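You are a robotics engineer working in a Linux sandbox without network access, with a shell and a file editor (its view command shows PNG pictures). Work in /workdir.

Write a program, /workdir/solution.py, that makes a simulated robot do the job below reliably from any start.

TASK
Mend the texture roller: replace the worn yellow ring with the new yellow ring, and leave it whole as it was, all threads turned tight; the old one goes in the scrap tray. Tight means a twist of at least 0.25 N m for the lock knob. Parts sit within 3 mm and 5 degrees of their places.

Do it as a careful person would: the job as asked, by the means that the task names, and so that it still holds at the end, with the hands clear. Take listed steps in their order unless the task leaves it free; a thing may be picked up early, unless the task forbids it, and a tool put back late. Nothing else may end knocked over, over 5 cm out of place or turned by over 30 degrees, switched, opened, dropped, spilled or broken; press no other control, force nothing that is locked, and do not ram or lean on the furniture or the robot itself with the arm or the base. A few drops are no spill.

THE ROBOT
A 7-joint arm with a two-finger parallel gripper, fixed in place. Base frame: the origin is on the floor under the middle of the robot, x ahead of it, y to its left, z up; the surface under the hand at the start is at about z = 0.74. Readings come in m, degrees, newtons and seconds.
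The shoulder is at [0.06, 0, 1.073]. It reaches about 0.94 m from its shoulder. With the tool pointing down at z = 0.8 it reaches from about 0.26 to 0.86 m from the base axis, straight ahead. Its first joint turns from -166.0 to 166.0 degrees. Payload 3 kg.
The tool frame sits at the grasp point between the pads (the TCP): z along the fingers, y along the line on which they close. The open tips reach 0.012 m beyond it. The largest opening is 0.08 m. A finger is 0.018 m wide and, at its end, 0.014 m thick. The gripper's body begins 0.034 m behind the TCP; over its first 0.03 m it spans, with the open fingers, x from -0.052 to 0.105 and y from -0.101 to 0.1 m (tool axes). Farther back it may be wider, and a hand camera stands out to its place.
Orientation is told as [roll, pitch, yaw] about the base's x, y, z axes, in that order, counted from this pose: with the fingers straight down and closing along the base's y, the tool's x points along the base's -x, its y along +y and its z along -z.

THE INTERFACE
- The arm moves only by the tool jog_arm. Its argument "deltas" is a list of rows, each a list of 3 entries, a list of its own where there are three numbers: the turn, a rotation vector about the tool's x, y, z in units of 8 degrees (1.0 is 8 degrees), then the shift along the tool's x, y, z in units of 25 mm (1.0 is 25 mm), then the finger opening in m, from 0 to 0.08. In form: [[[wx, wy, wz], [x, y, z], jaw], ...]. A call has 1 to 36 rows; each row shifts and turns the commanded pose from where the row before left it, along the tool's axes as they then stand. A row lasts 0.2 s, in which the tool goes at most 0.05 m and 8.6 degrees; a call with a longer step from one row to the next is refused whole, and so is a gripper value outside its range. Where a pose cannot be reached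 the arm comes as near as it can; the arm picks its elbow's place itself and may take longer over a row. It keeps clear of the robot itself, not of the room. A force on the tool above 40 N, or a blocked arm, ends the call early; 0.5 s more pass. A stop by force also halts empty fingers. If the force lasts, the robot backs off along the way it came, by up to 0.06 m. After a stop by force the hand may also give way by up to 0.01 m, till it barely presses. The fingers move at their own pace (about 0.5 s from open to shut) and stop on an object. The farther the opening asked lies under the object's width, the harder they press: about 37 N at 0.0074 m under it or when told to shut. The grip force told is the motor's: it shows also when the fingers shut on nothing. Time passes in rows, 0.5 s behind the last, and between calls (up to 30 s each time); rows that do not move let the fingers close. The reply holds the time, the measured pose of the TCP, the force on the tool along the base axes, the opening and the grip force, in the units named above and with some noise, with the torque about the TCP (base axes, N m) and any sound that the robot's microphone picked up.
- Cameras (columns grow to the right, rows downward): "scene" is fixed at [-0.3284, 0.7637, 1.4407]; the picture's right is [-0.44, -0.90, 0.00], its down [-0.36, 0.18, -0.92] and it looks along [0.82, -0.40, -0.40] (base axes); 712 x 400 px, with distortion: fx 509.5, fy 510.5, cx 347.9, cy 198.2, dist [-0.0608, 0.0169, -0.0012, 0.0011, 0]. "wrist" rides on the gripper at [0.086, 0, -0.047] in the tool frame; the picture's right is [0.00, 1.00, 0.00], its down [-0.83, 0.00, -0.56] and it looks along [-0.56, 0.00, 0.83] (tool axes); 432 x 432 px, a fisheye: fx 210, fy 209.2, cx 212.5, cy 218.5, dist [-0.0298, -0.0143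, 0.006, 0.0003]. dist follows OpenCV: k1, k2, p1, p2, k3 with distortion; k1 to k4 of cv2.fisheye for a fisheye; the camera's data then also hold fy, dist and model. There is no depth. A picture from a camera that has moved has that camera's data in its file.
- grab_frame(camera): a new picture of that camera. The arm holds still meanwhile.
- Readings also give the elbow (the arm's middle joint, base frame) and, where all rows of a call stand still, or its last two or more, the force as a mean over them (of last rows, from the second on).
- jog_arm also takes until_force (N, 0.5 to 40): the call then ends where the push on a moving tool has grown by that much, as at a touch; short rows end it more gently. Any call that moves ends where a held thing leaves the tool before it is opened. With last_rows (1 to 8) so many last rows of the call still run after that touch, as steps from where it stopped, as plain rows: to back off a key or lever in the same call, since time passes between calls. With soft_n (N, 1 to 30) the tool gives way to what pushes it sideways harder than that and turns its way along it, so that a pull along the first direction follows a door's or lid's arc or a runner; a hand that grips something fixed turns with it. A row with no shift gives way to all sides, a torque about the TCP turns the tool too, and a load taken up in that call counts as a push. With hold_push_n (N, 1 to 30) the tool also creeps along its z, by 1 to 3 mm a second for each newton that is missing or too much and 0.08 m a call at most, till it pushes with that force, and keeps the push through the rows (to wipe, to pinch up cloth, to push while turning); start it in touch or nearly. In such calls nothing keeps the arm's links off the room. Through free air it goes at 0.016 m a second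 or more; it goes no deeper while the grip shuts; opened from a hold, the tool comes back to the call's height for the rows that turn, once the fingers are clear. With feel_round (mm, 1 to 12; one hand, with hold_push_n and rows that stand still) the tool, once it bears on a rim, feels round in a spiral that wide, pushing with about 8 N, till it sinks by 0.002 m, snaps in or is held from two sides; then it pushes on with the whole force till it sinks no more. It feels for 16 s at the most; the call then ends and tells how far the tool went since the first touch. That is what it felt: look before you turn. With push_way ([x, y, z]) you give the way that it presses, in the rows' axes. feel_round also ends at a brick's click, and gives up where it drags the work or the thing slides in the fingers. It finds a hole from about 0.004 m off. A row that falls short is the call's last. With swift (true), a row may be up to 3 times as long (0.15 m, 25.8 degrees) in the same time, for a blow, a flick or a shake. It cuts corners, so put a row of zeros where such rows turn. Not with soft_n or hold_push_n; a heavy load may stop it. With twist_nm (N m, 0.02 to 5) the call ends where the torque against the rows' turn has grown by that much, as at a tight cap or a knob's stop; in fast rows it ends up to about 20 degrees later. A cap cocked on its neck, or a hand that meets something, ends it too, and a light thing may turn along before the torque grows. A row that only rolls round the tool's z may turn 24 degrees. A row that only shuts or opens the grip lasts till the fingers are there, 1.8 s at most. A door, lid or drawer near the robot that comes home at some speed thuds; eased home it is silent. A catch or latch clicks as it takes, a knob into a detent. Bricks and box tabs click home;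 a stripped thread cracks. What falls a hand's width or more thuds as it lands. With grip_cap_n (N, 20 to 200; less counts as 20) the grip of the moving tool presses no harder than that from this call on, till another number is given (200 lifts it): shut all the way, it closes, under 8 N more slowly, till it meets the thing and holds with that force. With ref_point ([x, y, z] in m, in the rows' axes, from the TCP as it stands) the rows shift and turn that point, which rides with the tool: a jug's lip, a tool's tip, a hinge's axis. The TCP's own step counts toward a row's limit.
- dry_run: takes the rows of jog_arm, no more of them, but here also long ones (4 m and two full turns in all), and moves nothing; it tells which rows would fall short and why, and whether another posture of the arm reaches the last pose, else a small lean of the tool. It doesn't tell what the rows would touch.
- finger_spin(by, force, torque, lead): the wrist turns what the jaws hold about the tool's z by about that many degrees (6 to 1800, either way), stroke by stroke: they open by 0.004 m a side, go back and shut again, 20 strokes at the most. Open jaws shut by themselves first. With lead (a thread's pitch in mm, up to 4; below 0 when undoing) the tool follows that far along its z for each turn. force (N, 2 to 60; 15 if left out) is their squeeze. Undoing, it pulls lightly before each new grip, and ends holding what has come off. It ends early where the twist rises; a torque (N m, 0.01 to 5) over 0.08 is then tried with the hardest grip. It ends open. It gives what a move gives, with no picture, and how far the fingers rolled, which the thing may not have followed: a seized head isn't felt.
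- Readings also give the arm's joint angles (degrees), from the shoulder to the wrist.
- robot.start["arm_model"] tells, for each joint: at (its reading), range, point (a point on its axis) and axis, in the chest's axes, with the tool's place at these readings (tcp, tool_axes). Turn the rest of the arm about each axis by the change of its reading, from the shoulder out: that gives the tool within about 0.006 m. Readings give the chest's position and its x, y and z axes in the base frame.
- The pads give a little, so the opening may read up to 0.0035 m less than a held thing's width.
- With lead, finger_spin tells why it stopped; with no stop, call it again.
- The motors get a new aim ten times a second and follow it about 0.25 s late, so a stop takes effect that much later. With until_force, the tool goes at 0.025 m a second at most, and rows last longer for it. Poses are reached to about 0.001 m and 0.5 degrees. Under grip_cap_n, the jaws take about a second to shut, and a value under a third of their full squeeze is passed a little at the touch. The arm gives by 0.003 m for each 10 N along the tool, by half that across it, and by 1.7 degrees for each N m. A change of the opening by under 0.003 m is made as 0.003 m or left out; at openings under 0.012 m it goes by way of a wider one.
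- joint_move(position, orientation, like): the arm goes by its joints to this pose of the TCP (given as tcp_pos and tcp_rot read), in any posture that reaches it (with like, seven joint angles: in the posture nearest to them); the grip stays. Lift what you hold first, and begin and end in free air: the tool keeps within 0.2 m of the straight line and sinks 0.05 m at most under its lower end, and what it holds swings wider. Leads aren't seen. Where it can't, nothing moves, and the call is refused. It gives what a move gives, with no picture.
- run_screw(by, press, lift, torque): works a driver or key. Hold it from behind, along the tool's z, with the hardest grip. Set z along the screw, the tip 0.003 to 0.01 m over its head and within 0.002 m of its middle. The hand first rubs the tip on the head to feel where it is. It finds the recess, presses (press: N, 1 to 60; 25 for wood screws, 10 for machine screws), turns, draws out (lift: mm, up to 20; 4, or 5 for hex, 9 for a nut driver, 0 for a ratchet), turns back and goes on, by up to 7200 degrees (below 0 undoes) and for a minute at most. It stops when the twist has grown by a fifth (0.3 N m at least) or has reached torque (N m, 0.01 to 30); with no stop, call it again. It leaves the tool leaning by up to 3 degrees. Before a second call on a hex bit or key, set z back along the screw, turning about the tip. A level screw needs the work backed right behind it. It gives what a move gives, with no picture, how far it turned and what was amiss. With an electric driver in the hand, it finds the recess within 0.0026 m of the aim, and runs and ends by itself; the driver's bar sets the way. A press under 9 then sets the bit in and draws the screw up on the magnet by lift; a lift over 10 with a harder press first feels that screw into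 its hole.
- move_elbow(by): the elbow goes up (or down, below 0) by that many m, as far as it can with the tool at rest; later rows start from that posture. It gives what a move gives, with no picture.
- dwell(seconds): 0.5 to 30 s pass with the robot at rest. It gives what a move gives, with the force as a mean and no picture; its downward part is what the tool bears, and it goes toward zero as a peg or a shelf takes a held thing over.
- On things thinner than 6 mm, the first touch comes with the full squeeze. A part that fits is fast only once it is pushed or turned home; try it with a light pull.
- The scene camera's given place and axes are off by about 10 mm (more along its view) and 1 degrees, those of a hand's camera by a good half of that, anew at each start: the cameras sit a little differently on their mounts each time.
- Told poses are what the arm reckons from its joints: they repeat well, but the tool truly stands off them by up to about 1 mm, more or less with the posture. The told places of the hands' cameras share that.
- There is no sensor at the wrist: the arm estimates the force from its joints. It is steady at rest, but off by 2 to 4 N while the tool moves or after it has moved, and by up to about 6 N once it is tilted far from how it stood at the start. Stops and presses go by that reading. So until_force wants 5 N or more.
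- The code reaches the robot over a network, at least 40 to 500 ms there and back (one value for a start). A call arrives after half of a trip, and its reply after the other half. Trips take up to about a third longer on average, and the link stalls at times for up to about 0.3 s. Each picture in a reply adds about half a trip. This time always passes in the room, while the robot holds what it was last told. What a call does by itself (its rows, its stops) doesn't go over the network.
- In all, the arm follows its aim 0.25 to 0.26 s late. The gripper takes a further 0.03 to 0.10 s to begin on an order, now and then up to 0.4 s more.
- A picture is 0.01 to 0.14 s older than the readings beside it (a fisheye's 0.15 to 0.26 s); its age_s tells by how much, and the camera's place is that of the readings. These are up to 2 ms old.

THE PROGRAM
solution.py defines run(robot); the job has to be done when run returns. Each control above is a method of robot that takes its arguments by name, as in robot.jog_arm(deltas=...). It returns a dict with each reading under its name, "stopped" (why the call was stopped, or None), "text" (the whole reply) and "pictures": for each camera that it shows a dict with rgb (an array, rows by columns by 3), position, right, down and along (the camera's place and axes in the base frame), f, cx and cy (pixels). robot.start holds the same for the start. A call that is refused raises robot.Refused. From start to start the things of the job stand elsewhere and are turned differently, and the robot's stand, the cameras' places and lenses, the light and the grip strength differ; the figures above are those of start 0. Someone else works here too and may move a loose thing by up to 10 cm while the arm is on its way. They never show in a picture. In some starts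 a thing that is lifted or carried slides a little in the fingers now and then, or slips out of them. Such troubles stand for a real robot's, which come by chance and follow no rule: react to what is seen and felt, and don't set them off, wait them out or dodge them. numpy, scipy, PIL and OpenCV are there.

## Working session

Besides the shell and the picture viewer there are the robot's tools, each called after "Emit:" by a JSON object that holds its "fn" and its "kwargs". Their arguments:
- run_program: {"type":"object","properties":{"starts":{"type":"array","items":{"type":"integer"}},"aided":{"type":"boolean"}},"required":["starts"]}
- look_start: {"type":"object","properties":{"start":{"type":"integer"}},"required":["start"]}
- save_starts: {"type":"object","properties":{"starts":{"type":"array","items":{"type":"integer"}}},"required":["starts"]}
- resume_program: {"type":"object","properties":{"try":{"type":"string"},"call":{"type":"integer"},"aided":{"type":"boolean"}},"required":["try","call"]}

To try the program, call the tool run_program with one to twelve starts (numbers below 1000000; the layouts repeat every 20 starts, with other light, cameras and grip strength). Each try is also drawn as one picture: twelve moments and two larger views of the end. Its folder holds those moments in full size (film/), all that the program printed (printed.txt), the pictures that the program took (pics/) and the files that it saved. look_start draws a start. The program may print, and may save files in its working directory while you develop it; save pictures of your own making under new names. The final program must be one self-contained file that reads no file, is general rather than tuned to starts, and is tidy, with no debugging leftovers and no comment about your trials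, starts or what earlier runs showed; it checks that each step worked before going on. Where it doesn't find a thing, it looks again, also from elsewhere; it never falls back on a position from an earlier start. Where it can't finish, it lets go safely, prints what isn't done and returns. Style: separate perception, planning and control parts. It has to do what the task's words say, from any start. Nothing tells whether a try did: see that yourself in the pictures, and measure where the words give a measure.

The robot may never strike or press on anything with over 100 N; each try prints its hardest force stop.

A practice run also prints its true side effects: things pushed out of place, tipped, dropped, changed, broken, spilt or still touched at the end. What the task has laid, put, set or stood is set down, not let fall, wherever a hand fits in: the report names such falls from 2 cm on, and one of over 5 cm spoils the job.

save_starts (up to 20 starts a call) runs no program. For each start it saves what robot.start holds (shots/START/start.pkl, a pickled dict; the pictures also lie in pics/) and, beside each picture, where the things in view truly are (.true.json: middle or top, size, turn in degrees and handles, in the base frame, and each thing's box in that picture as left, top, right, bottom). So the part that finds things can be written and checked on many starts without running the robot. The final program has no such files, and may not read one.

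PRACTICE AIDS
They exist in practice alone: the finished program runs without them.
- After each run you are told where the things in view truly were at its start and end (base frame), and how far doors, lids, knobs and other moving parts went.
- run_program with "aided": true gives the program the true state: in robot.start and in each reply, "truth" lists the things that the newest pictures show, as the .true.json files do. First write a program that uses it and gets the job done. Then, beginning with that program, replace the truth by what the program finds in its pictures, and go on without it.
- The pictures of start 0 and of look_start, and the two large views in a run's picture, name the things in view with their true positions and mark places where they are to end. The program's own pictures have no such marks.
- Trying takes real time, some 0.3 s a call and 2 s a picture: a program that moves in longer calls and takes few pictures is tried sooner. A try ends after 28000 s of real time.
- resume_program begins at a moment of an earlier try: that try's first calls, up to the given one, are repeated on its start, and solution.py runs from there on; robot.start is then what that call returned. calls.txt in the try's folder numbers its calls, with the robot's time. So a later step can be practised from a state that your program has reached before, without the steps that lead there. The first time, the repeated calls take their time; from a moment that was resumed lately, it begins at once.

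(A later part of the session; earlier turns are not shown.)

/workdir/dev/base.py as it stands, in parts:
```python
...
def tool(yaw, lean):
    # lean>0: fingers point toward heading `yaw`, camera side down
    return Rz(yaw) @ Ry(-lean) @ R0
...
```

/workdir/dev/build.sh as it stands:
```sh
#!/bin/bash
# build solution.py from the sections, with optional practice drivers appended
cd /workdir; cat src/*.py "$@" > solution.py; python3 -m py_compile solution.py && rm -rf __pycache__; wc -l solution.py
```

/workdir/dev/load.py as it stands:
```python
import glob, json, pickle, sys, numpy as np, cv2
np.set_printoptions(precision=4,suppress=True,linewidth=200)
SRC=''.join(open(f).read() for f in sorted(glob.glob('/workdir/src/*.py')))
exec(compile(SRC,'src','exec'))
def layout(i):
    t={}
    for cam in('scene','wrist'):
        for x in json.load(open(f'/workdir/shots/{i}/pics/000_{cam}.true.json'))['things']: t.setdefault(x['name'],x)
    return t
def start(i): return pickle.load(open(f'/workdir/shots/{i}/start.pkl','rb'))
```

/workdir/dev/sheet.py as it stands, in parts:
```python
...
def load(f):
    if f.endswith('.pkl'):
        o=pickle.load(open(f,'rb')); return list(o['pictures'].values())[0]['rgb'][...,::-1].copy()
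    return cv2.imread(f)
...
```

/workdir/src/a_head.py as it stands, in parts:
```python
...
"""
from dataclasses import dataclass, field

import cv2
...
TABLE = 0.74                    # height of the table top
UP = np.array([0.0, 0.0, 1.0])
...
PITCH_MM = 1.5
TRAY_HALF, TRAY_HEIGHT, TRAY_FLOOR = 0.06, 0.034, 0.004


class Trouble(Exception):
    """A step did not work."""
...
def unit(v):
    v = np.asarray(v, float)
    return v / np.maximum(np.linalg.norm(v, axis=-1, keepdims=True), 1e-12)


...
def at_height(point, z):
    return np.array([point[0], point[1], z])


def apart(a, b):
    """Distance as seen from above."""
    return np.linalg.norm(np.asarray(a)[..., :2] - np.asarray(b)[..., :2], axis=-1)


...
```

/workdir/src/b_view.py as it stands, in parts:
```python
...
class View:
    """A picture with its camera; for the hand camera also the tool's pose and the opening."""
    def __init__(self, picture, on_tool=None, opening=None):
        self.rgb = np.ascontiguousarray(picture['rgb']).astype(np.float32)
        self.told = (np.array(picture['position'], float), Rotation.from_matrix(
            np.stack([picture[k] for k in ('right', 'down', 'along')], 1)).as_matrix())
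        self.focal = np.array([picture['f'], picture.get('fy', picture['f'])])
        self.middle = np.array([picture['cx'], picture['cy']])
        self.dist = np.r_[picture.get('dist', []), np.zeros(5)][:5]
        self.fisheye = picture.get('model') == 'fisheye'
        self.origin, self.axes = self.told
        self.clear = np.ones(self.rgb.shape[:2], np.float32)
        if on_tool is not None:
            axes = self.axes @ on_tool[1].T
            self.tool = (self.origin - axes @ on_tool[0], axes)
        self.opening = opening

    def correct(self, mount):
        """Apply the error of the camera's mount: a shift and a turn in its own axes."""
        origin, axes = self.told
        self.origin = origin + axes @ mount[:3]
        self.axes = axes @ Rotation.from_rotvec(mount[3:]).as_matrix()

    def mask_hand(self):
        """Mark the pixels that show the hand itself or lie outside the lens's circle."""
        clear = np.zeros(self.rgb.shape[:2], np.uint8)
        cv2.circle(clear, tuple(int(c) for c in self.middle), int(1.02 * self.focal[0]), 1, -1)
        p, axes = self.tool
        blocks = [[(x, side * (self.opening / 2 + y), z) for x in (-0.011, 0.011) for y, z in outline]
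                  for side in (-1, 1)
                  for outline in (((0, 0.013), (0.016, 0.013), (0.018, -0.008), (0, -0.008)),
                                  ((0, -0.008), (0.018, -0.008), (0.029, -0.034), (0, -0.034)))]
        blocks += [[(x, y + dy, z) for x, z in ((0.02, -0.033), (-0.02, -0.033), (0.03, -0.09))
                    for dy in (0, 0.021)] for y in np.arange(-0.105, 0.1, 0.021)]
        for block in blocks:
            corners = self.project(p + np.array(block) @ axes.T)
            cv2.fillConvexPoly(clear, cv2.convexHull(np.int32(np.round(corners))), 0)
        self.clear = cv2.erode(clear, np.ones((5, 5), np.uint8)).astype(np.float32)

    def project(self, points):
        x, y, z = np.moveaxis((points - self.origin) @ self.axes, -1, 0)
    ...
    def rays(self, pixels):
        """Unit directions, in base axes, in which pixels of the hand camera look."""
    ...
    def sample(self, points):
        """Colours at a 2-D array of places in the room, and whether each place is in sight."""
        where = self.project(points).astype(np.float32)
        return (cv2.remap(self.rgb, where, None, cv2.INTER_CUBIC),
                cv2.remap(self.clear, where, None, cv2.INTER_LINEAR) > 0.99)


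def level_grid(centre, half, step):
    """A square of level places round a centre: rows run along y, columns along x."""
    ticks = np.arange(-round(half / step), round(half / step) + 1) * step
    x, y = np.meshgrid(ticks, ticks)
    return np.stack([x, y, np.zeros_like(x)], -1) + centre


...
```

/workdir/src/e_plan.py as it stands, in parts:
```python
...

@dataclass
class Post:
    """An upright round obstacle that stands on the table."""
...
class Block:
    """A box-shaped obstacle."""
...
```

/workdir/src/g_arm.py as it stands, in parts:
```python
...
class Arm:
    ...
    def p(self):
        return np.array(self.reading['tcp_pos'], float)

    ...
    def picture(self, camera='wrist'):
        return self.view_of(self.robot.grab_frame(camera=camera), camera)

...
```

View /workdir/view/z.png

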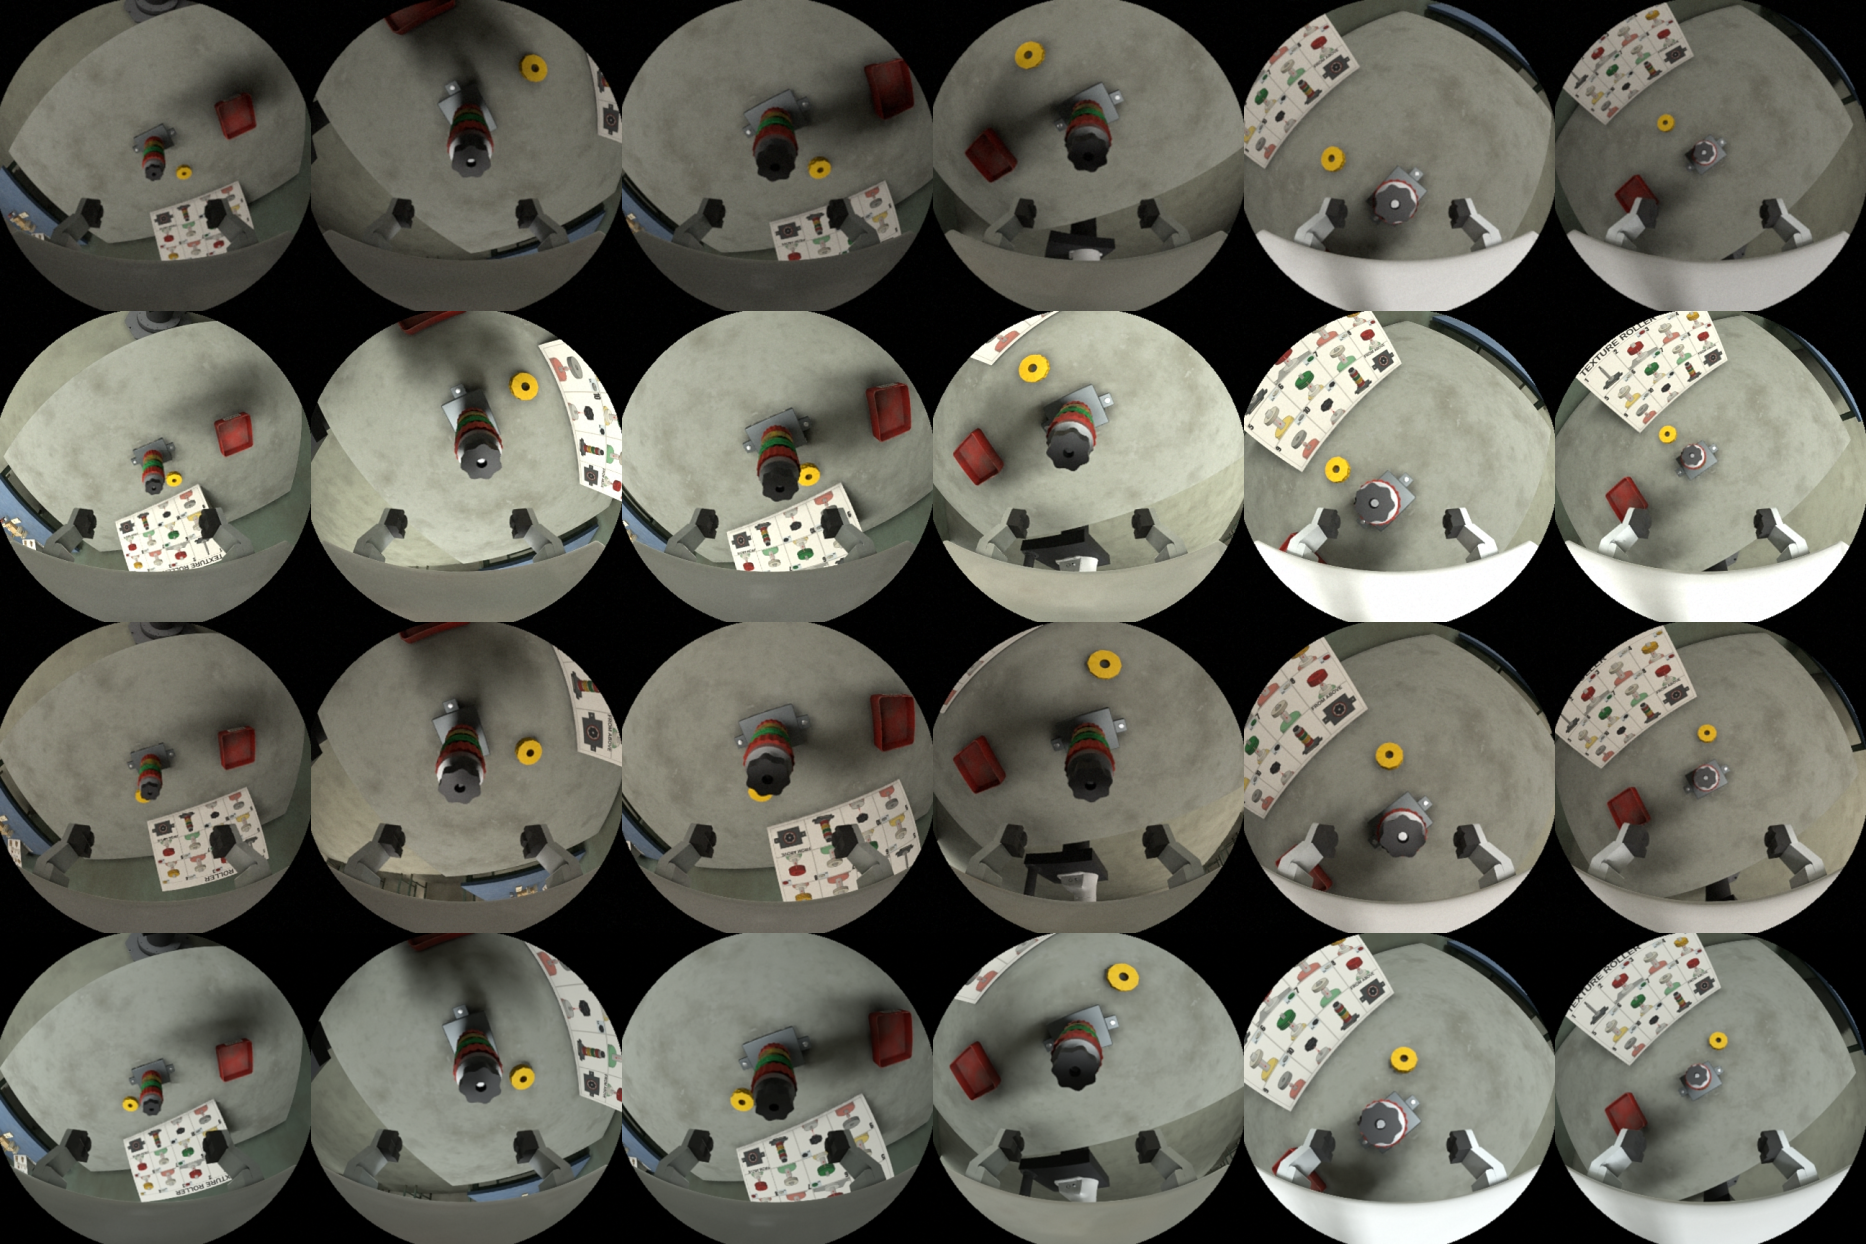

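```bash
cd /workdir && cat >> dev/load.py <<'E'
def load_views(f):
    out=[]
    for d in pickle.load(open(f,'rb')):
        v=View.__new__(View); v.__dict__.update(d); out.append(v)
    return out
E
cat > dev/t3.py <<'E'
exec(open('/workdir/dev/load.py').read())
import time, itertools
def spots(view):
    grey=np.log(view.rgb.mean(-1)+10); grey=grey-cv2.GaussianBlur(grey,(0,0),12)
    im=np.uint8(np.clip(128+110*np.tanh(grey/0.35),0,255))
    mask=cv2.erode(np.uint8(view.clear),np.ones((7,7),np.uint8))
    k,d=cv2.SIFT_create(1500,3,0.015,enable_precise_upscale=True).detectAndCompute(im,mask)
    return np.array([p.pt for p in k]),np.sqrt(d/d.sum(1,keepdims=True))
def meet(o1,r1,o2,r2):
    n=np.cross(r1,r2); n2=(n*n).sum(-1); d=o2-o1
    t1=(np.cross(d,r2)*n).sum(-1)/n2; t2=(np.cross(d,r1)*n).sum(-1)/n2
    return (o1+t1[...,None]*r1+o2+t2[...,None]*r2)/2,(d*n).sum(-1)/np.sqrt(n2)/np.hypot(t1,t2),np.minimum(t1,t2)
def sift_cal(views):
    S=[spots(v) for v in views]; M=[]
    for i,j in itertools.combinations(range(len(views)),2):
        a,b=views[i],views[j]; sim=S[i][1]@S[j][1].T
        best=sim.argmax(1); two=np.sort(sim,1)[:,-2:]
        ok=(sim.argmax(0)[best]==np.arange(len(best)))&((1-two[:,1])<0.7*(1-two[:,0]))
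        u,w=S[i][0][ok],S[j][0][best[ok]]
        P,miss,t=meet(a.origin,a.rays(u),b.origin,b.rays(w))
        g=(abs(miss)<0.04)&(t>0.05)&(t<0.8)
        if g.sum(): M.append((a,b,u[g],w[g]))
    def res(m):
        for v in views: v.correct(m)
        return np.concatenate([meet(a.origin,a.rays(u),b.origin,b.rays(w))[1]*210 for a,b,u,w in M]+[m[:3]/0.01,m[3:]/0.02])
    m=np.zeros(6)
    for f in (2,0.4): r=least_squares(res,m,loss='cauchy',f_scale=f,x_scale=0.003); m=r.x
    e=res(m); P=np.vstack([meet(a.origin,a.rays(u),b.origin,b.rays(w))[0] for a,b,u,w in M])
    print('  sift n',len(e),'inl',(abs(e)<0.7).sum(),'med %.2f'%np.median(abs(e)),(m[:3]*1e3).round(2),np.degrees(m[3:]).round(2), 'table z %.4f'%np.median(P[(abs(e[:-6])<0.7)&(abs(P[:,2]-TABLE)<0.01),2]))
    return m,P[abs(e[:-6])<0.7]
def table_cal(views,c):
    m=np.zeros(7); step=0.002
    for search in (14,4,3):
        G=level_grid(at_height(c,TABLE+m[6]),0.4,step); T=[]
        for v in views:
            v.correct(m[:6]); rgb,seen=v.sample(G); g=np.log(np.abs(rgb).mean(-1)+10)
            g=cv2.GaussianBlur(g,(0,0),1.0)-cv2.GaussianBlur(g,(0,0),4)
            d=G-v.origin; seen&=np.linalg.norm(d[...,:2],axis=-1)<-1.3*d[...,2]
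            seen&=cv2.dilate(np.abs(g),np.ones((9,9)))<0.06
            T.append((g,seen))
        M=[]; h=14
        for i,j in itertools.combinations(range(len(views)),2):
            both=cv2.erode(np.uint8(T[i][1]&T[j][1]),np.ones((2*h+1,2*h+1),np.uint8)); A=[];B=[]
            for y in range(h+search,401-h-search,20):
                for x in range(h+search,401-h-search,20):
                    if not both[y,x]: continue
                    s=cv2.matchTemplate(T[j][0][y-h-search:y+h+search+1,x-h-search:x+h+search+1],T[i][0][y-h:y+h+1,x-h:x+h+1],cv2.TM_CCOEFF_NORMED)
                    _,top,_,(u,w)=cv2.minMaxLoc(s)
                    if top<0.5 or min(u,w)==0 or max(u,w)==2*search: continue
                    du=0.5*(s[w,u-1]-s[w,u+1])/(s[w,u-1]-2*top+s[w,u+1]); dw=0.5*(s[w-1,u]-s[w+1,u])/(s[w-1,u]-2*top+s[w+1,u])
                    A.append(G[y,x]); B.append(G[y,x]+step*np.array([u+du-search,w+dw-search,0]))
            if A: M.append((views[i],views[j],views[i].project(np.array(A)),views[j].project(np.array(B))))
        def hit(v,u,z): r=v.rays(u); return v.origin[:2]+r[:,:2]*(z-v.origin[2])/r[:,2:]
        def res(m):
            for v in views: v.correct(m[:6])
            return np.concatenate([(hit(a,u,TABLE+m[6])-hit(b,w,TABLE+m[6])).ravel()*1e3 for a,b,u,w in M]+[m[:3]/0.01,m[3:6]/0.02,m[6:]/0.01])
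        m=least_squares(res,m,loss='cauchy',f_scale=search/4,x_scale=0.003).x; e=res(m)
    print('  table n',len(e)//2,'med %.2f mm'%np.median(abs(e)),(m[:3]*1e3).round(2),np.degrees(m[3:6]).round(2),'dz %.2f'%(m[6]*1e3))
    return m
if __name__=='__main__':
  for s in (0,5,10,13):
    V=load_views(f'runs/006_start{s}/views.pkl'); c=np.array(layout(s)['lock knob']['centre']); print(s)
    t0=time.time(); m,P=sift_cal(V); t1=time.time(); table_cal(V,c); print('  %.1f %.1f s'%(t1-t0,time.time()-t1), 'high pts',(P[:,2]>0.77).sum())
E
python3 dev/t3.py
```

```text
0
  sift n 843 inl 630 med 0.32 [ 0.03  0.98 -7.21] [-0.01 -0.15 -0.35] table z 0.7404
  table n 620 med 0.77 mm [-0.02  2.09 -8.4 ] [ 0.   -0.15 -0.49] dz 0.30
  1.9 8.4 s high pts 400
5
  sift n 1289 inl 1079 med 0.25 [ 2.97  2.89 -6.67] [-0.29  1.02  0.37] table z 0.7414
  table n 1382 med 0.44 mm [ 3.15  2.44 -8.31] [-0.36  0.98  0.5 ] dz 0.17
  1.9 8.9 s high pts 533
10
  sift n 1119 inl 859 med 0.33 [1.73 1.22 8.18] [-0.06 -0.05 -0.  ] table z 0.7396
  table n 958 med 0.61 mm [1.45 3.29 6.  ] [ 0.04 -0.05  0.04] dz 0.08
  1.8 8.3 s high pts 459
13
  sift n 2239 inl 1906 med 0.31 [4.71 3.95 2.73] [-0.42  0.36  0.24] table z 0.7376
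  table n 1068 med 0.65 mm [4.95 5.66 0.98] [-0.3   0.32  0.19] dz -0.30
  1.9 7.1 s high pts 636
```

```bash
cd /workdir && cat > dev/t4.py <<'E'
exec(open('/workdir/dev/t3.py').read().split("if __name__")[0])
rows=[]
for s in (0,5,10,13):
    V=load_views(f'runs/006_start{s}/views.pkl'); row=[]
    for v in (V[1],V[6]):
        p,R=v.tool
        for side in (-1,1):
            # look at the plane through the finger, as told (uncorrected)
            g=level_grid(np.zeros(3),0.025,0.000125)
            P=p+(np.array([0,side*0.047,0.0])+g[...,:1]*np.array([0,1,0])+g[...,1:2]*np.array([-.7,0,-.7]))@R.T
            rgb,seen=v.sample(P); im=np.uint8(np.clip(rgb[...,::-1]*(140/np.median(rgb)),0,255))
            im[cv2.morphologyEx(np.uint8(seen),cv2.MORPH_GRADIENT,np.ones((2,2)))>0]=(0,0,255)
            row.append(im)
    rows.append(np.hstack(row))
cv2.imwrite('view/z.png',cv2.resize(np.vstack(rows),None,fx=.75,fy=.75,interpolation=cv2.INTER_AREA))
E
python3 dev/t4.py
```

```text
(no output)
```

View /workdir/view/z.png

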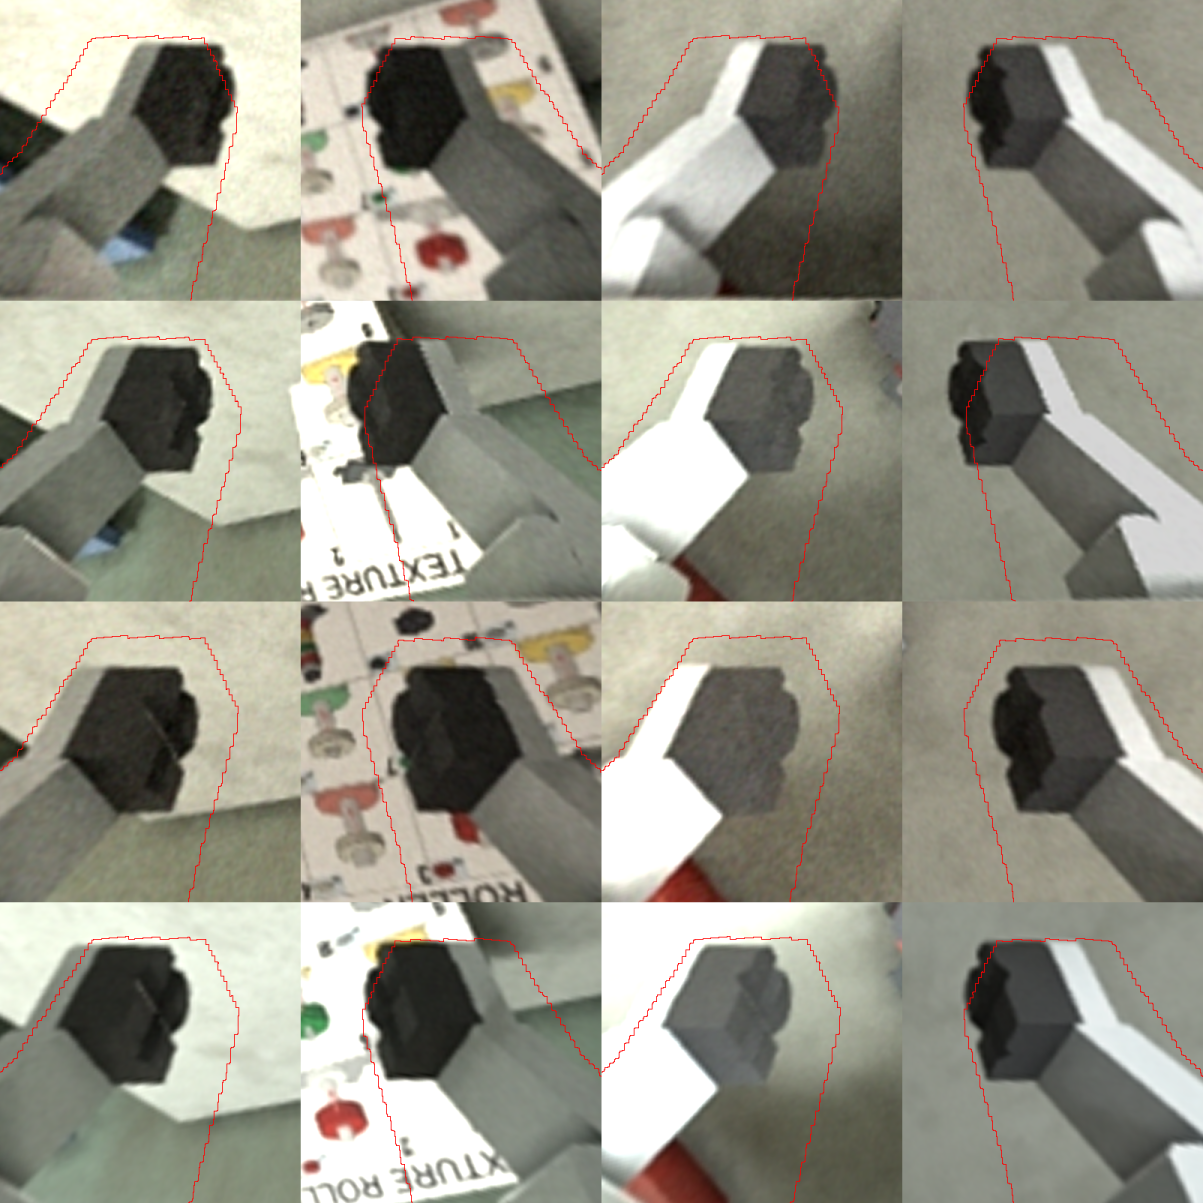

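```bash
cd /workdir && python3 - <<'E'
s=open('src/b_view.py').read()
s=s.replace("""        self.opening = opening

""","""        self.opening = opening
        self._edges = {}

""")
s=s.replace('''

def level_grid(''','''
    def edges(self, blur):
        """The picture's edges: their strength, 0 to 1, times cosine and sine of twice their angle."""
        if blur not in self._edges:
            smooth = cv2.GaussianBlur(self.rgb, (0, 0), 0.7)
            gx, gy = (cv2.Scharr(smooth, -1, dx, 1 - dx) / 32 for dx in (1, 0))
            twice = np.stack([(gy * gy - gx * gx).sum(-1), -2 * (gx * gy).sum(-1)], -1)
            peak = cv2.dilate(np.linalg.norm(twice, axis=-1), np.ones((5, 5)))
            grain = 0.025 * cv2.blur(self.rgb.mean(-1), (9, 9)) + 1.5
            strength = twice * (self.clear / (peak + grain ** 2))[..., None]
            self._edges[blur] = np.dstack([cv2.GaussianBlur(strength, (0, 0), blur), self.clear])
        return self._edges[blur]

    def support(self, points, tangents, weights, blur):
        """How much of each outline (a row of points) shows as edges, from 0 to about 0.8."""
        where = self.project(points)
        u, v = np.moveaxis(unit(self.project(points + 1e-4 * tangents) - where), -1, 0)
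        found = cv2.remap(self.edges(blur), where.astype(np.float32), None, cv2.INTER_LINEAR)
        along = found[..., 0] * (u * u - v * v) + found[..., 1] * 2 * u * v
        return (weights * along).sum(-1) / np.maximum((weights * found[..., 2]).sum(-1),
                                                      0.7 * weights.sum(-1))


def climb(score, guess, spread, blurs=(2.0, 2.0, 1.0, 1.0, 1.0, 0.5, 0.5, 0.5, 0.5, 0.5)):
    """The numbers near a guess for which score(rows, blur) is highest, and that score."""
    random = np.random.default_rng(1)
    best, spread = np.array(guess, float), np.array(spread, float)
    for blur in blurs:
        rows = best + spread * random.standard_normal((80 * np.count_nonzero(spread), len(best)))
        elite = rows[np.argsort(-score(rows, blur))[:len(rows) // 12]]
        best, spread = elite.mean(0), 0.35 * spread + 0.9 * elite.std(0)
    return best, float(score(best[None], 0.5)[0])


def level_grid(''')
open('src/b_view.py','w').write(s)
E
cat > dev/t5.py <<'E'
exec(open('/workdir/dev/t3.py').read().split("if __name__")[0])
import copy
def tip_outline(opening,hx=0.00875,z0=-0.0065,z1=0.012,t=0.0085):
    P=[];T=[]
    for side in (-1,1):
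        a,b=side*(opening/2+0.001),side*(opening/2+t)
        corners=np.array([(-hx,a,z1),(-hx,b,z1),(hx,b,z1),(hx,b,z0),(hx,a,z0)])
        for c0,c1 in zip(corners,corners[1:]):
            P.append(np.linspace(c0,c1,10)[1:-1]); T.append(np.tile(unit(c1-c0),(8,1)))
    return np.vstack(P),np.vstack(T)
rows=[]
for s in (0,5,10,13):
    V=load_views(f'runs/006_start{s}/views.pkl'); print(s)
    m,_=sift_cal(V); v=copy.copy(V[1]); v._edges={}; v.rgb=np.mean([x.rgb for x in V],0); v.clear=np.ones_like(v.clear); v.correct(m)
    p,R=v.tool
    def sc(rows,blur):
        O=[tip_outline(0.08,*r[3:]) for r in rows]; P=np.array([o[0] for o in O]); T=np.array([o[1] for o in O])
        return v.support(p+P@R.T-(rows[:,:3]@v.told[1].T)[:,None],T@R.T,np.ones(P.shape[:2]),blur)
    g=[0,0,0,0.00875,-0.0065,0.012,0.0085]
    b,q=climb(sc,g,[0.002]*3+[0,0,0,0]); print('   fixed',(b*1e3).round(2),'%.2f'%q)
    b,q=climb(sc,g,[0.002,0,0,0.001,0.001,0.001,0.001]); print('   free',(b*1e3).round(2),'%.2f'%q)
    P,_=tip_outline(0.08,*b[3:]); u=v.project(p+P@R.T-v.told[1]@b[:3])
    im=cv2.resize(np.uint8(np.clip(v.rgb[...,::-1]*1.3,0,255)),None,fx=5,fy=5,interpolation=cv2.INTER_CUBIC)
    for x,y in (u+.5)*5: cv2.circle(im,(int(x),int(y)),1,(0,0,255),-1)
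    rows.append(im[260*5:335*5,70*5:360*5])
cv2.imwrite('view/z.png',cv2.resize(np.vstack(rows),None,fx=.7,fy=.7,interpolation=cv2.INTER_AREA))
E
python3 dev/t5.py
```

```text
0
  sift n 843 inl 630 med 0.32 [ 0.03  0.98 -7.21] [-0.01 -0.15 -0.35] table z 0.7404
   fixed [ 0.02  2.04 -1.31  8.75 -6.5  12.    8.5 ] 0.15
   free [-0.    0.    0.    9.21 -3.76 10.08  8.85] 0.17
5
  sift n 1289 inl 1079 med 0.25 [ 2.97  2.89 -6.67] [-0.29  1.02  0.37] table z 0.7414
   fixed [-0.4   0.47 -0.34  8.75 -6.5  12.    8.5 ] 0.15
   free [-0.39  0.    0.    7.83 -5.15  8.19  9.23] 0.18
10
  sift n 1119 inl 859 med 0.33 [1.73 1.22 8.18] [-0.06 -0.05 -0.  ] table z 0.7396
   fixed [ 8.68 -9.92  2.74  8.75 -6.5  12.    8.5 ] 0.10
   free [-0.6   0.    0.    8.89 -2.61  9.93  9.99] 0.21
13
  sift n 2239 inl 1906 med 0.31 [4.71 3.95 2.73] [-0.42  0.36  0.24] table z 0.7376
   fixed [-0.85  2.37  0.21  8.75 -6.5  12.    8.5 ] 0.14
   free [-0.78  0.    0.    7.87  0.22 -2.6  10.55] 0.37
```

View /workdir/view/z.png

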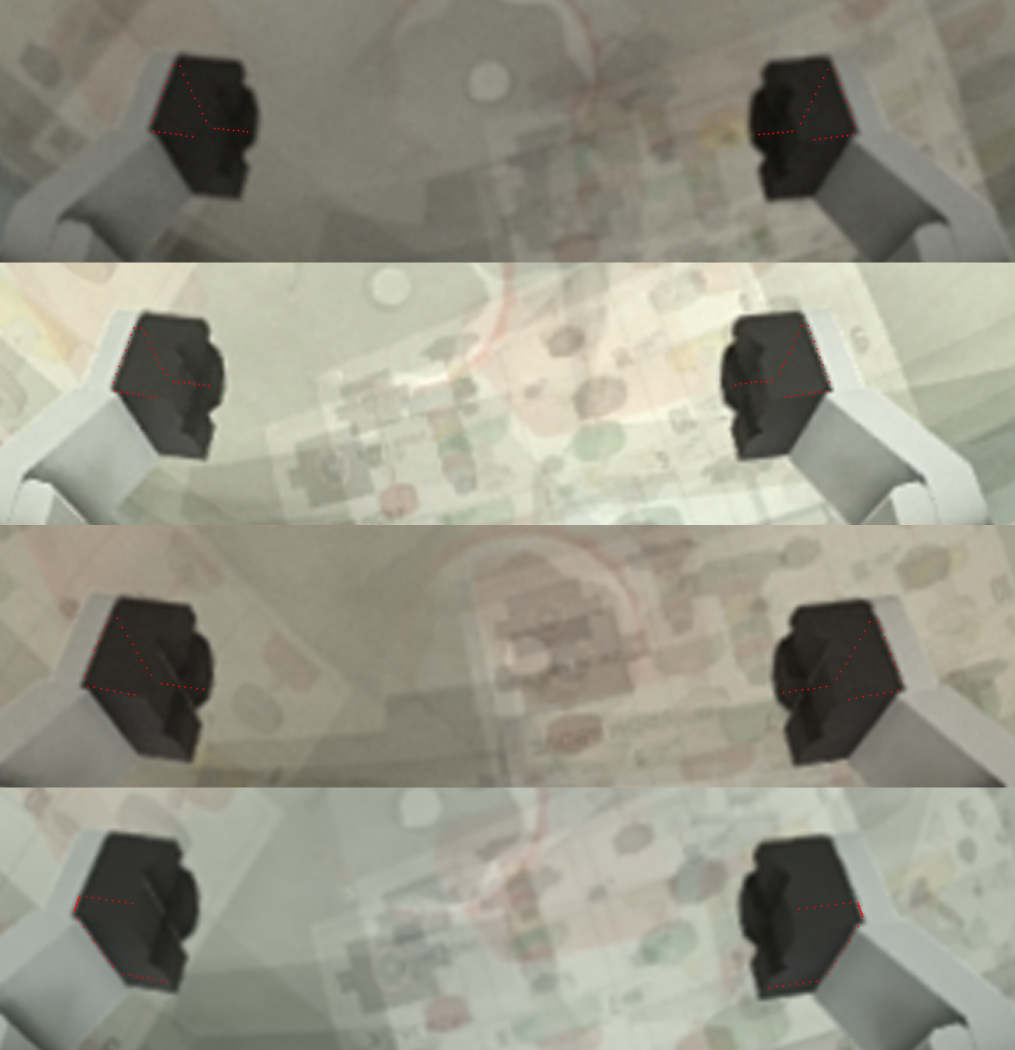

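```bash
cd /workdir && sed -i 's/corners=np.array(\[(-hx,a,z1),(-hx,b,z1),(hx,b,z1),(hx,b,z0),(hx,a,z0)\])/corners=np.array([(hx,a,z1),(hx,b,z1),(hx,b,z0),(-hx,b,z0),(-hx,a,z0)])/' dev/t5.py && python3 dev/t5.py
```

```text
0
  sift n 843 inl 630 med 0.32 [ 0.03  0.98 -7.21] [-0.01 -0.15 -0.35] table z 0.7404
   fixed [-0.04  2.17 -1.86  8.75 -6.5  12.    8.5 ] 0.49
   free [-0.04  0.    0.    9.38 -3.13 10.73  8.73] 0.75
5
  sift n 1289 inl 1079 med 0.25 [ 2.97  2.89 -6.67] [-0.29  1.02  0.37] table z 0.7414
   fixed [-0.47  0.6  -0.95  8.75 -6.5  12.    8.5 ] 0.45
   free [-0.46  0.    0.    9.41 -5.31  8.51  8.24] 0.72
10
  sift n 1119 inl 859 med 0.33 [1.73 1.22 8.18] [-0.06 -0.05 -0.  ] table z 0.7396
   fixed [-0.6   3.29 -1.23  8.75 -6.5  12.    8.5 ] 0.47
   free [-0.61  0.    0.    9.45 -2.5  12.    9.62] 0.74
13
  sift n 2239 inl 1906 med 0.31 [4.71 3.95 2.73] [-0.42  0.36  0.24] table z 0.7376
   fixed [-0.93  2.57 -0.48  8.75 -6.5  12.    8.5 ] 0.48
   free [-0.86  0.    0.    9.44 -3.57 10.73  9.44] 0.75
```

View /workdir/view/z.png

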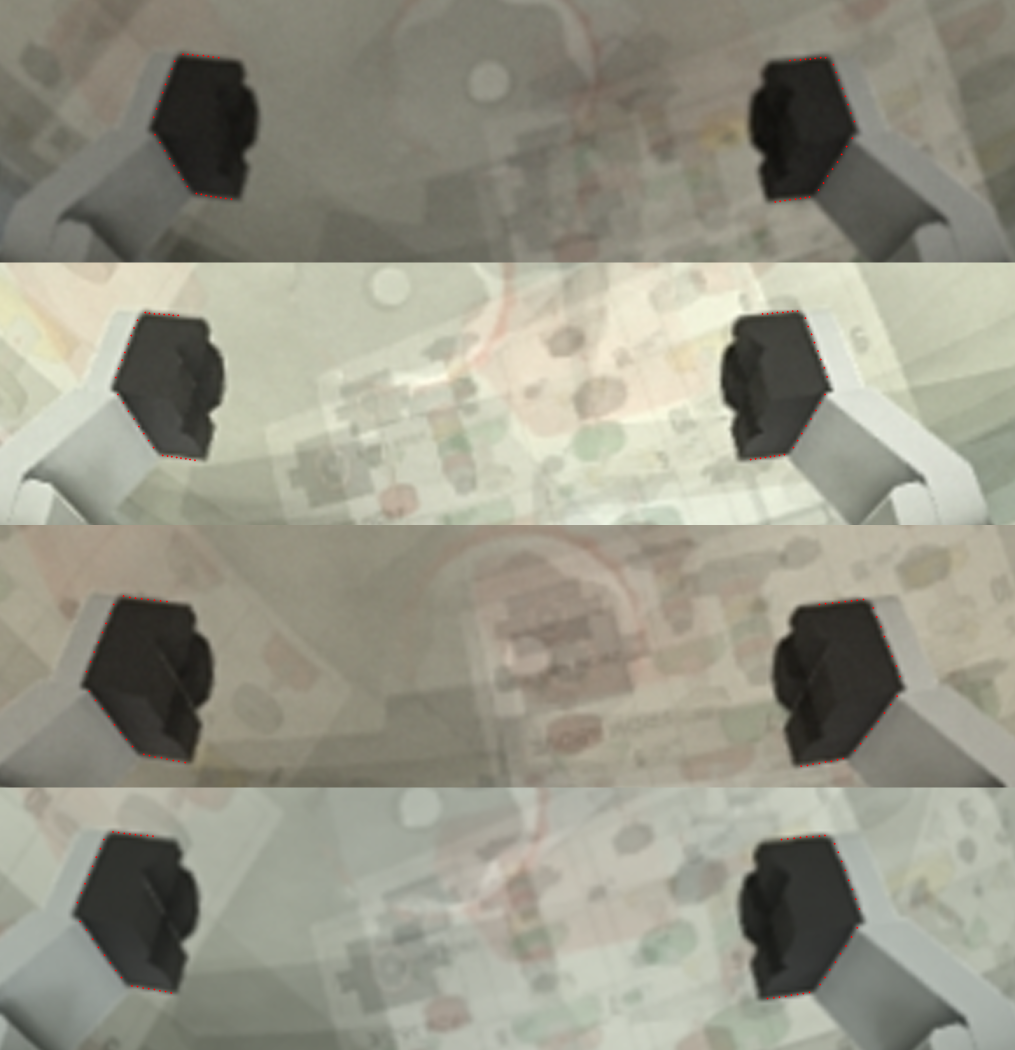

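```bash
cd /workdir && cat > dev/t6.py <<'E'
exec(open('/workdir/dev/t5.py').read().split("rows=[]")[0])
ims=[]
for s in (0,5,10,13):
    V=load_views(f'runs/006_start{s}/views.pkl'); c=np.array(layout(s)['lock knob']['centre']); print(s)
    _,C=sift_cal(V); m=table_cal(V,c)[:6]; v=copy.copy(V[1]); v._edges={}; v.rgb=np.mean([x.rgb for x in V],0); v.clear=np.ones_like(v.clear); v.correct(m)
    p,R=v.tool
    def sc(rows,blur):
        O=[tip_outline(0.08,*r[3:]) for r in rows]; P=np.array([o[0] for o in O]); T=np.array([o[1] for o in O])
        return v.support(p+P@R.T-(rows[:,:3]@v.told[1].T)[:,None],T@R.T,np.ones(P.shape[:2]),blur)
    b,q=climb(sc,[0,0,0,0.0094,-0.004,0.011,0.009],[0.002,0,0,0.001,0.001,0.001,0.001]); print('   free',(b*1e3).round(2),'%.2f'%q)
    im=np.full((500,1000,3),255,np.uint8)
    yaw=layout(s)['lock knob']['yaw']; F=Rotation.from_euler('z',yaw,degrees=True).as_matrix()
    for x in (C-[c[0],c[1],TABLE])@F:
        col=(0,0,255) if x[2]>0.02 else (160,160,160)
        cv2.circle(im,(int(250+x[0]*450),int(300-x[1]*450)),2,col,-1); cv2.circle(im,(int(650+x[1]*600),int(400-x[2]*600)),2,col,-1)
    ims.append(im)
cv2.imwrite('view/z.png',cv2.resize(np.vstack([np.hstack(ims[:2]),np.hstack(ims[2:])]),None,fx=.6,fy=.6,interpolation=cv2.INTER_AREA))
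E
python3 dev/t6.py | grep -v sift
```

```text
0
  table n 620 med 0.77 mm [-0.02  2.09 -8.4 ] [ 0.   -0.15 -0.49] dz 0.30
   free [-0.1   0.    0.    9.36 -4.84  9.01  8.61] 0.73
5
  table n 1382 med 0.44 mm [ 3.15  2.44 -8.31] [-0.36  0.98  0.5 ] dz 0.17
   free [-0.42  0.    0.    9.51 -5.81  8.22  8.93] 0.71
10
  table n 958 med 0.61 mm [1.45 3.29 6.  ] [ 0.04 -0.05  0.04] dz 0.08
   free [-0.3   0.    0.    9.39 -5.52  8.92  9.36] 0.75
13
  table n 1068 med 0.65 mm [4.95 5.66 0.98] [-0.3   0.32  0.19] dz -0.30
   free [-1.07  0.    0.    9.41 -5.98  8.25  9.24] 0.74
```

View /workdir/view/z.png

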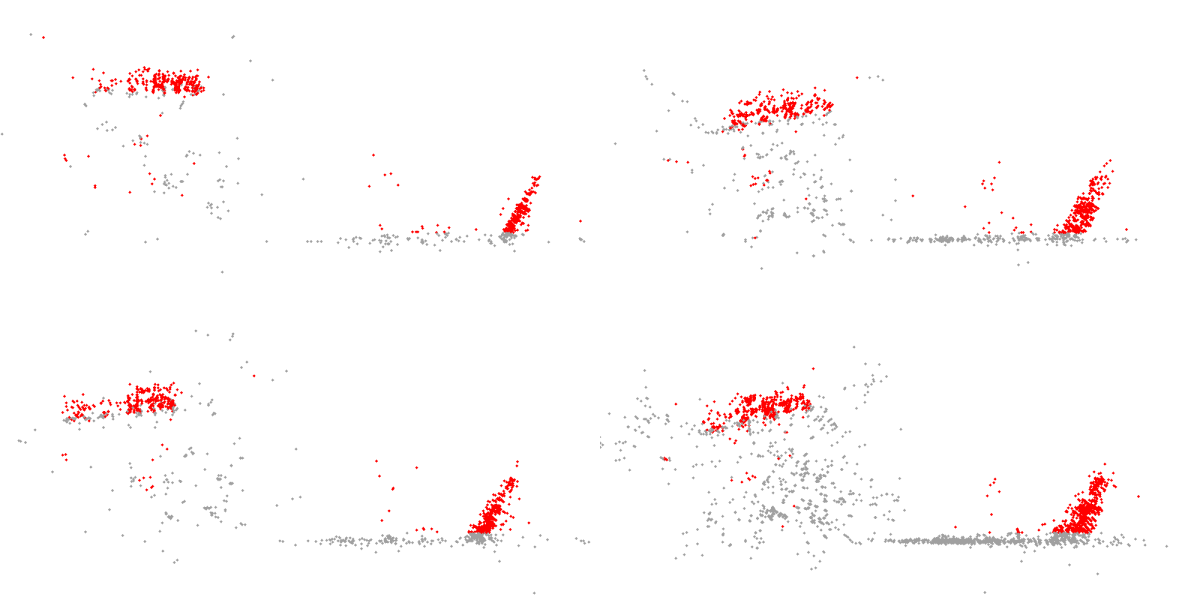

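```bash
cd /workdir && cat > src/c_calib.py <<'E'

def landmarks(view):
    """Pixels and descriptors of the spots that stand out in a picture."""
    grey = np.log(view.rgb.mean(-1) + 10)
    grey = np.uint8(128 + 110 * np.tanh((grey - cv2.GaussianBlur(grey, (0, 0), 12)) / 0.35))
    mask = cv2.erode(np.uint8(view.clear), np.ones((7, 7), np.uint8))
    spots, marks = cv2.SIFT_create(1500, 3, 0.015).detectAndCompute(grey, mask)
    if len(spots) < 2:
        raise Trouble('the hand camera shows nothing')
    return np.array([s.pt for s in spots]) - 0.25, np.sqrt(marks / marks.sum(1, keepdims=True))


def triangulate(a, b, pixels_a, pixels_b):
    """Where the rays of two views meet, by how many pixels they miss, and how far off that is."""
    rays_a, rays_b, base = a.rays(pixels_a), b.rays(pixels_b), b.origin - a.origin
    normal = np.cross(rays_a, rays_b)
    square = (normal * normal).sum(-1) + 1e-12
    far_a, far_b = ((np.cross(base, rays) * normal).sum(-1) / square for rays in (rays_b, rays_a))
    miss = a.focal[0] * (normal @ base) / np.sqrt(square) / np.hypot(far_a, far_b)
    return a.origin + far_a[:, None] * rays_a, miss, np.minimum(far_a, far_b)


def match_views(views):
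    """For each pair of views, the pixels that show the same spots."""
    found, pairs = [landmarks(view) for view in views], []
    for (a, (spots_a, marks_a)), (b, (spots_b, marks_b)) in combinations(zip(views, found), 2):
        unlike = 1 - marks_a @ marks_b.T
        best, (first, second) = unlike.argmin(1), np.sort(unlike, 1)[:, :2].T
        sure = (unlike.argmin(0)[best] == np.arange(len(best))) & (first < 0.7 * second)
        pixels_a, pixels_b = spots_a[sure], spots_b[best[sure]]
        _, miss, far = triangulate(a, b, pixels_a, pixels_b)
        good = (np.abs(miss) < 9) & (far > 0.05) & (far < 0.8) & (apart(pixels_a, pixels_b) > 3)
        pairs.append((a, b, pixels_a[good], pixels_b[good]))
    return pairs


def fingertip_shift(views, mount):
    """How far the open fingertips show from where a mount puts them (camera axes), or None."""
    view = copy(views[-1])
    view.correct(mount)
    view.replace_picture(np.mean([each.rgb for each in views], 0))
    inner, outer = view.opening / 2 + 0.001, view.opening / 2 + 0.009
    corners = np.array([(.0094, inner, .0086), (.0094, outer, .0086), (.0094, outer, -.0055),
                        (-.0094, outer, -.0055), (-.0094, inner, -.0055)])
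    lines = [(a * [1, side, 1], b * [1, side, 1]) for side in (-1, 1)
             for a, b in zip(corners, corners[1:])]
    p, axes = view.tool
    points = p + np.vstack([np.linspace(a, b, 10)[1:-1] for a, b in lines]) @ axes.T
    tangents = np.repeat([unit(b - a) for a, b in lines], 8, 0) @ axes.T

    def score(rows, blur):
        return view.support(points + (rows @ view.told[1].T)[:, None], tangents,
                            np.ones(len(points)), blur)

    shift, support = climb(score, np.zeros(3), [0.002] * 3)
    return shift if support > 0.5 else None


def calibrate(views):
    """The error of the hand camera's mount, and the places of the spots seen in several views.

    The spots give the camera's turn; the fingertips, close by, pin down its place.
    """
    pairs = match_views(views)
    if sum(len(pair[2]) for pair in pairs) < 100:
        raise Trouble('the hand camera sees too little to be calibrated')

    def misses(mount):
        for view in views:
            view.correct(mount)
        return np.concatenate([triangulate(*pair)[1] for pair in pairs])

    def adjust(mount_of, guess):
        for scale in (2.0, 0.4):
            guess = least_squares(lambda x: misses(mount_of(x)), guess, loss='cauchy',
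                                  f_scale=scale, x_scale=0.003).x
        return mount_of(guess)

    mount = adjust(lambda x: x, np.zeros(6))
    shift = fingertip_shift(views, mount)
    if shift is not None:
        tips = (views[0].tool[0] - views[0].told[0]) @ views[0].told[1]
        seen = Rotation.from_rotvec(mount[3:]).inv().apply(tips + shift - mount[:3])
        mount = adjust(lambda x: np.r_[tips - Rotation.from_rotvec(x).apply(seen), x], mount[3:])
    sure = np.abs(misses(mount)) < 0.8
    return mount, np.vstack([triangulate(*pair)[0] for pair in pairs])[sure]


def find_card(spots, roller):
    """The box round the standing card that most of the raised spots lie on, or None."""
    spots = spots[(spots[:, 2] > TABLE + 0.02) & (apart(spots, roller) > 0.08)]
    if len(spots) < 30:
        return None
    trios = spots[np.random.default_rng(2).integers(len(spots), size=(400, 3))]
    normals = unit(np.cross(trios[:, 1] - trios[:, 0], trios[:, 2] - trios[:, 0]))
    near = np.abs(spots @ normals.T - (trios[:, 0] * normals).sum(1)) < 0.005
    on = spots[near[:, np.argmax(near.sum(0) * (np.abs(normals).sum(1) > 0.5))]]
    normal = np.linalg.svd(on - on.mean(0), full_matrices=False)[2][2]
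    if len(on) < 20 or abs(normal[2]) > 0.8:
        return None
    along = unit(np.cross(UP, normal))
    axes = np.stack([along, np.cross(normal, along), normal], 1)
    foot = on.mean(0) + axes[:, 1] * (TABLE - on[:, 2].mean()) / axes[2, 1]
    left, right = np.percentile((on - foot) @ along, [1, 99])
    half = max((right - left) / 2, CARD_WIDTH - (right - left) / 2) + 0.005
    return Block(foot + along * (left + right) / 2 + axes[:, 1] * CARD_HEIGHT / 2, axes,
                 np.array([half, CARD_HEIGHT / 2 + 0.01, 0.004]))

E
python3 - <<'E'
s=open('src/a_head.py').read()
s=s.replace("from dataclasses import dataclass, field\n","from copy import copy\nfrom dataclasses import dataclass\nfrom itertools import combinations\n")
s=s.replace("TRAY_HALF, TRAY_HEIGHT, TRAY_FLOOR = 0.06, 0.034, 0.004\n","TRAY_HALF, TRAY_HEIGHT, TRAY_FLOOR = 0.06, 0.034, 0.004\nCARD_WIDTH, CARD_HEIGHT = 0.42, 0.297\n")
# obstacles belong to geometry
p=open('src/e_plan.py').read()
a=p.index("@dataclass\nclass Post:"); b=p.index("@dataclass\nclass Reach:")
s=s.rstrip('\n')+"\n\n\n"+p[a:b].rstrip('\n')+"\n\n"
open('src/a_head.py','w').write(s); open('src/e_plan.py','w').write(p[:a]+p[b:])
s=open('src/b_view.py').read()
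s=s.replace("""        self.rgb = np.ascontiguousarray(picture['rgb']).astype(np.float32)
""","""        self.replace_picture(picture['rgb'])
""").replace("""        self.clear = np.ones(self.rgb.shape[:2], np.float32)
        if on_tool""","""        if on_tool""").replace("""        self.opening = opening
        self._edges = {}
""","""        self.opening = opening

    def replace_picture(self, rgb):
        self.rgb = np.ascontiguousarray(rgb, np.float32)
        self.clear = np.ones(self.rgb.shape[:2], np.float32)
        self._edges = {}
""").replace("""np.ones((5, 5), np.uint8)).astype(np.float32)
""","""np.ones((5, 5), np.uint8)).astype(np.float32)
        self._edges = {}
""").replace("""(((0, 0.013), (0.016, 0.013), (0.018, -0.008), (0, -0.008)),
                                  ((0, -0.008), (0.018, -0.008), (0.029, -0.034), (0, -0.034)))]""","""(((0, .009), (.012, .009), (.014, -.007), (0, -.007)),
                                  ((.008, -.007), (.015, -.007), (.029, -.03), (.018, -.034)))]""").replace("for x in (-0.011, 0.011)","for x in (-.01, .01)")
open('src/b_view.py','w').write(s)
E
dev/build.sh dev/drv_survey.py
```

```text
759 solution.py
```

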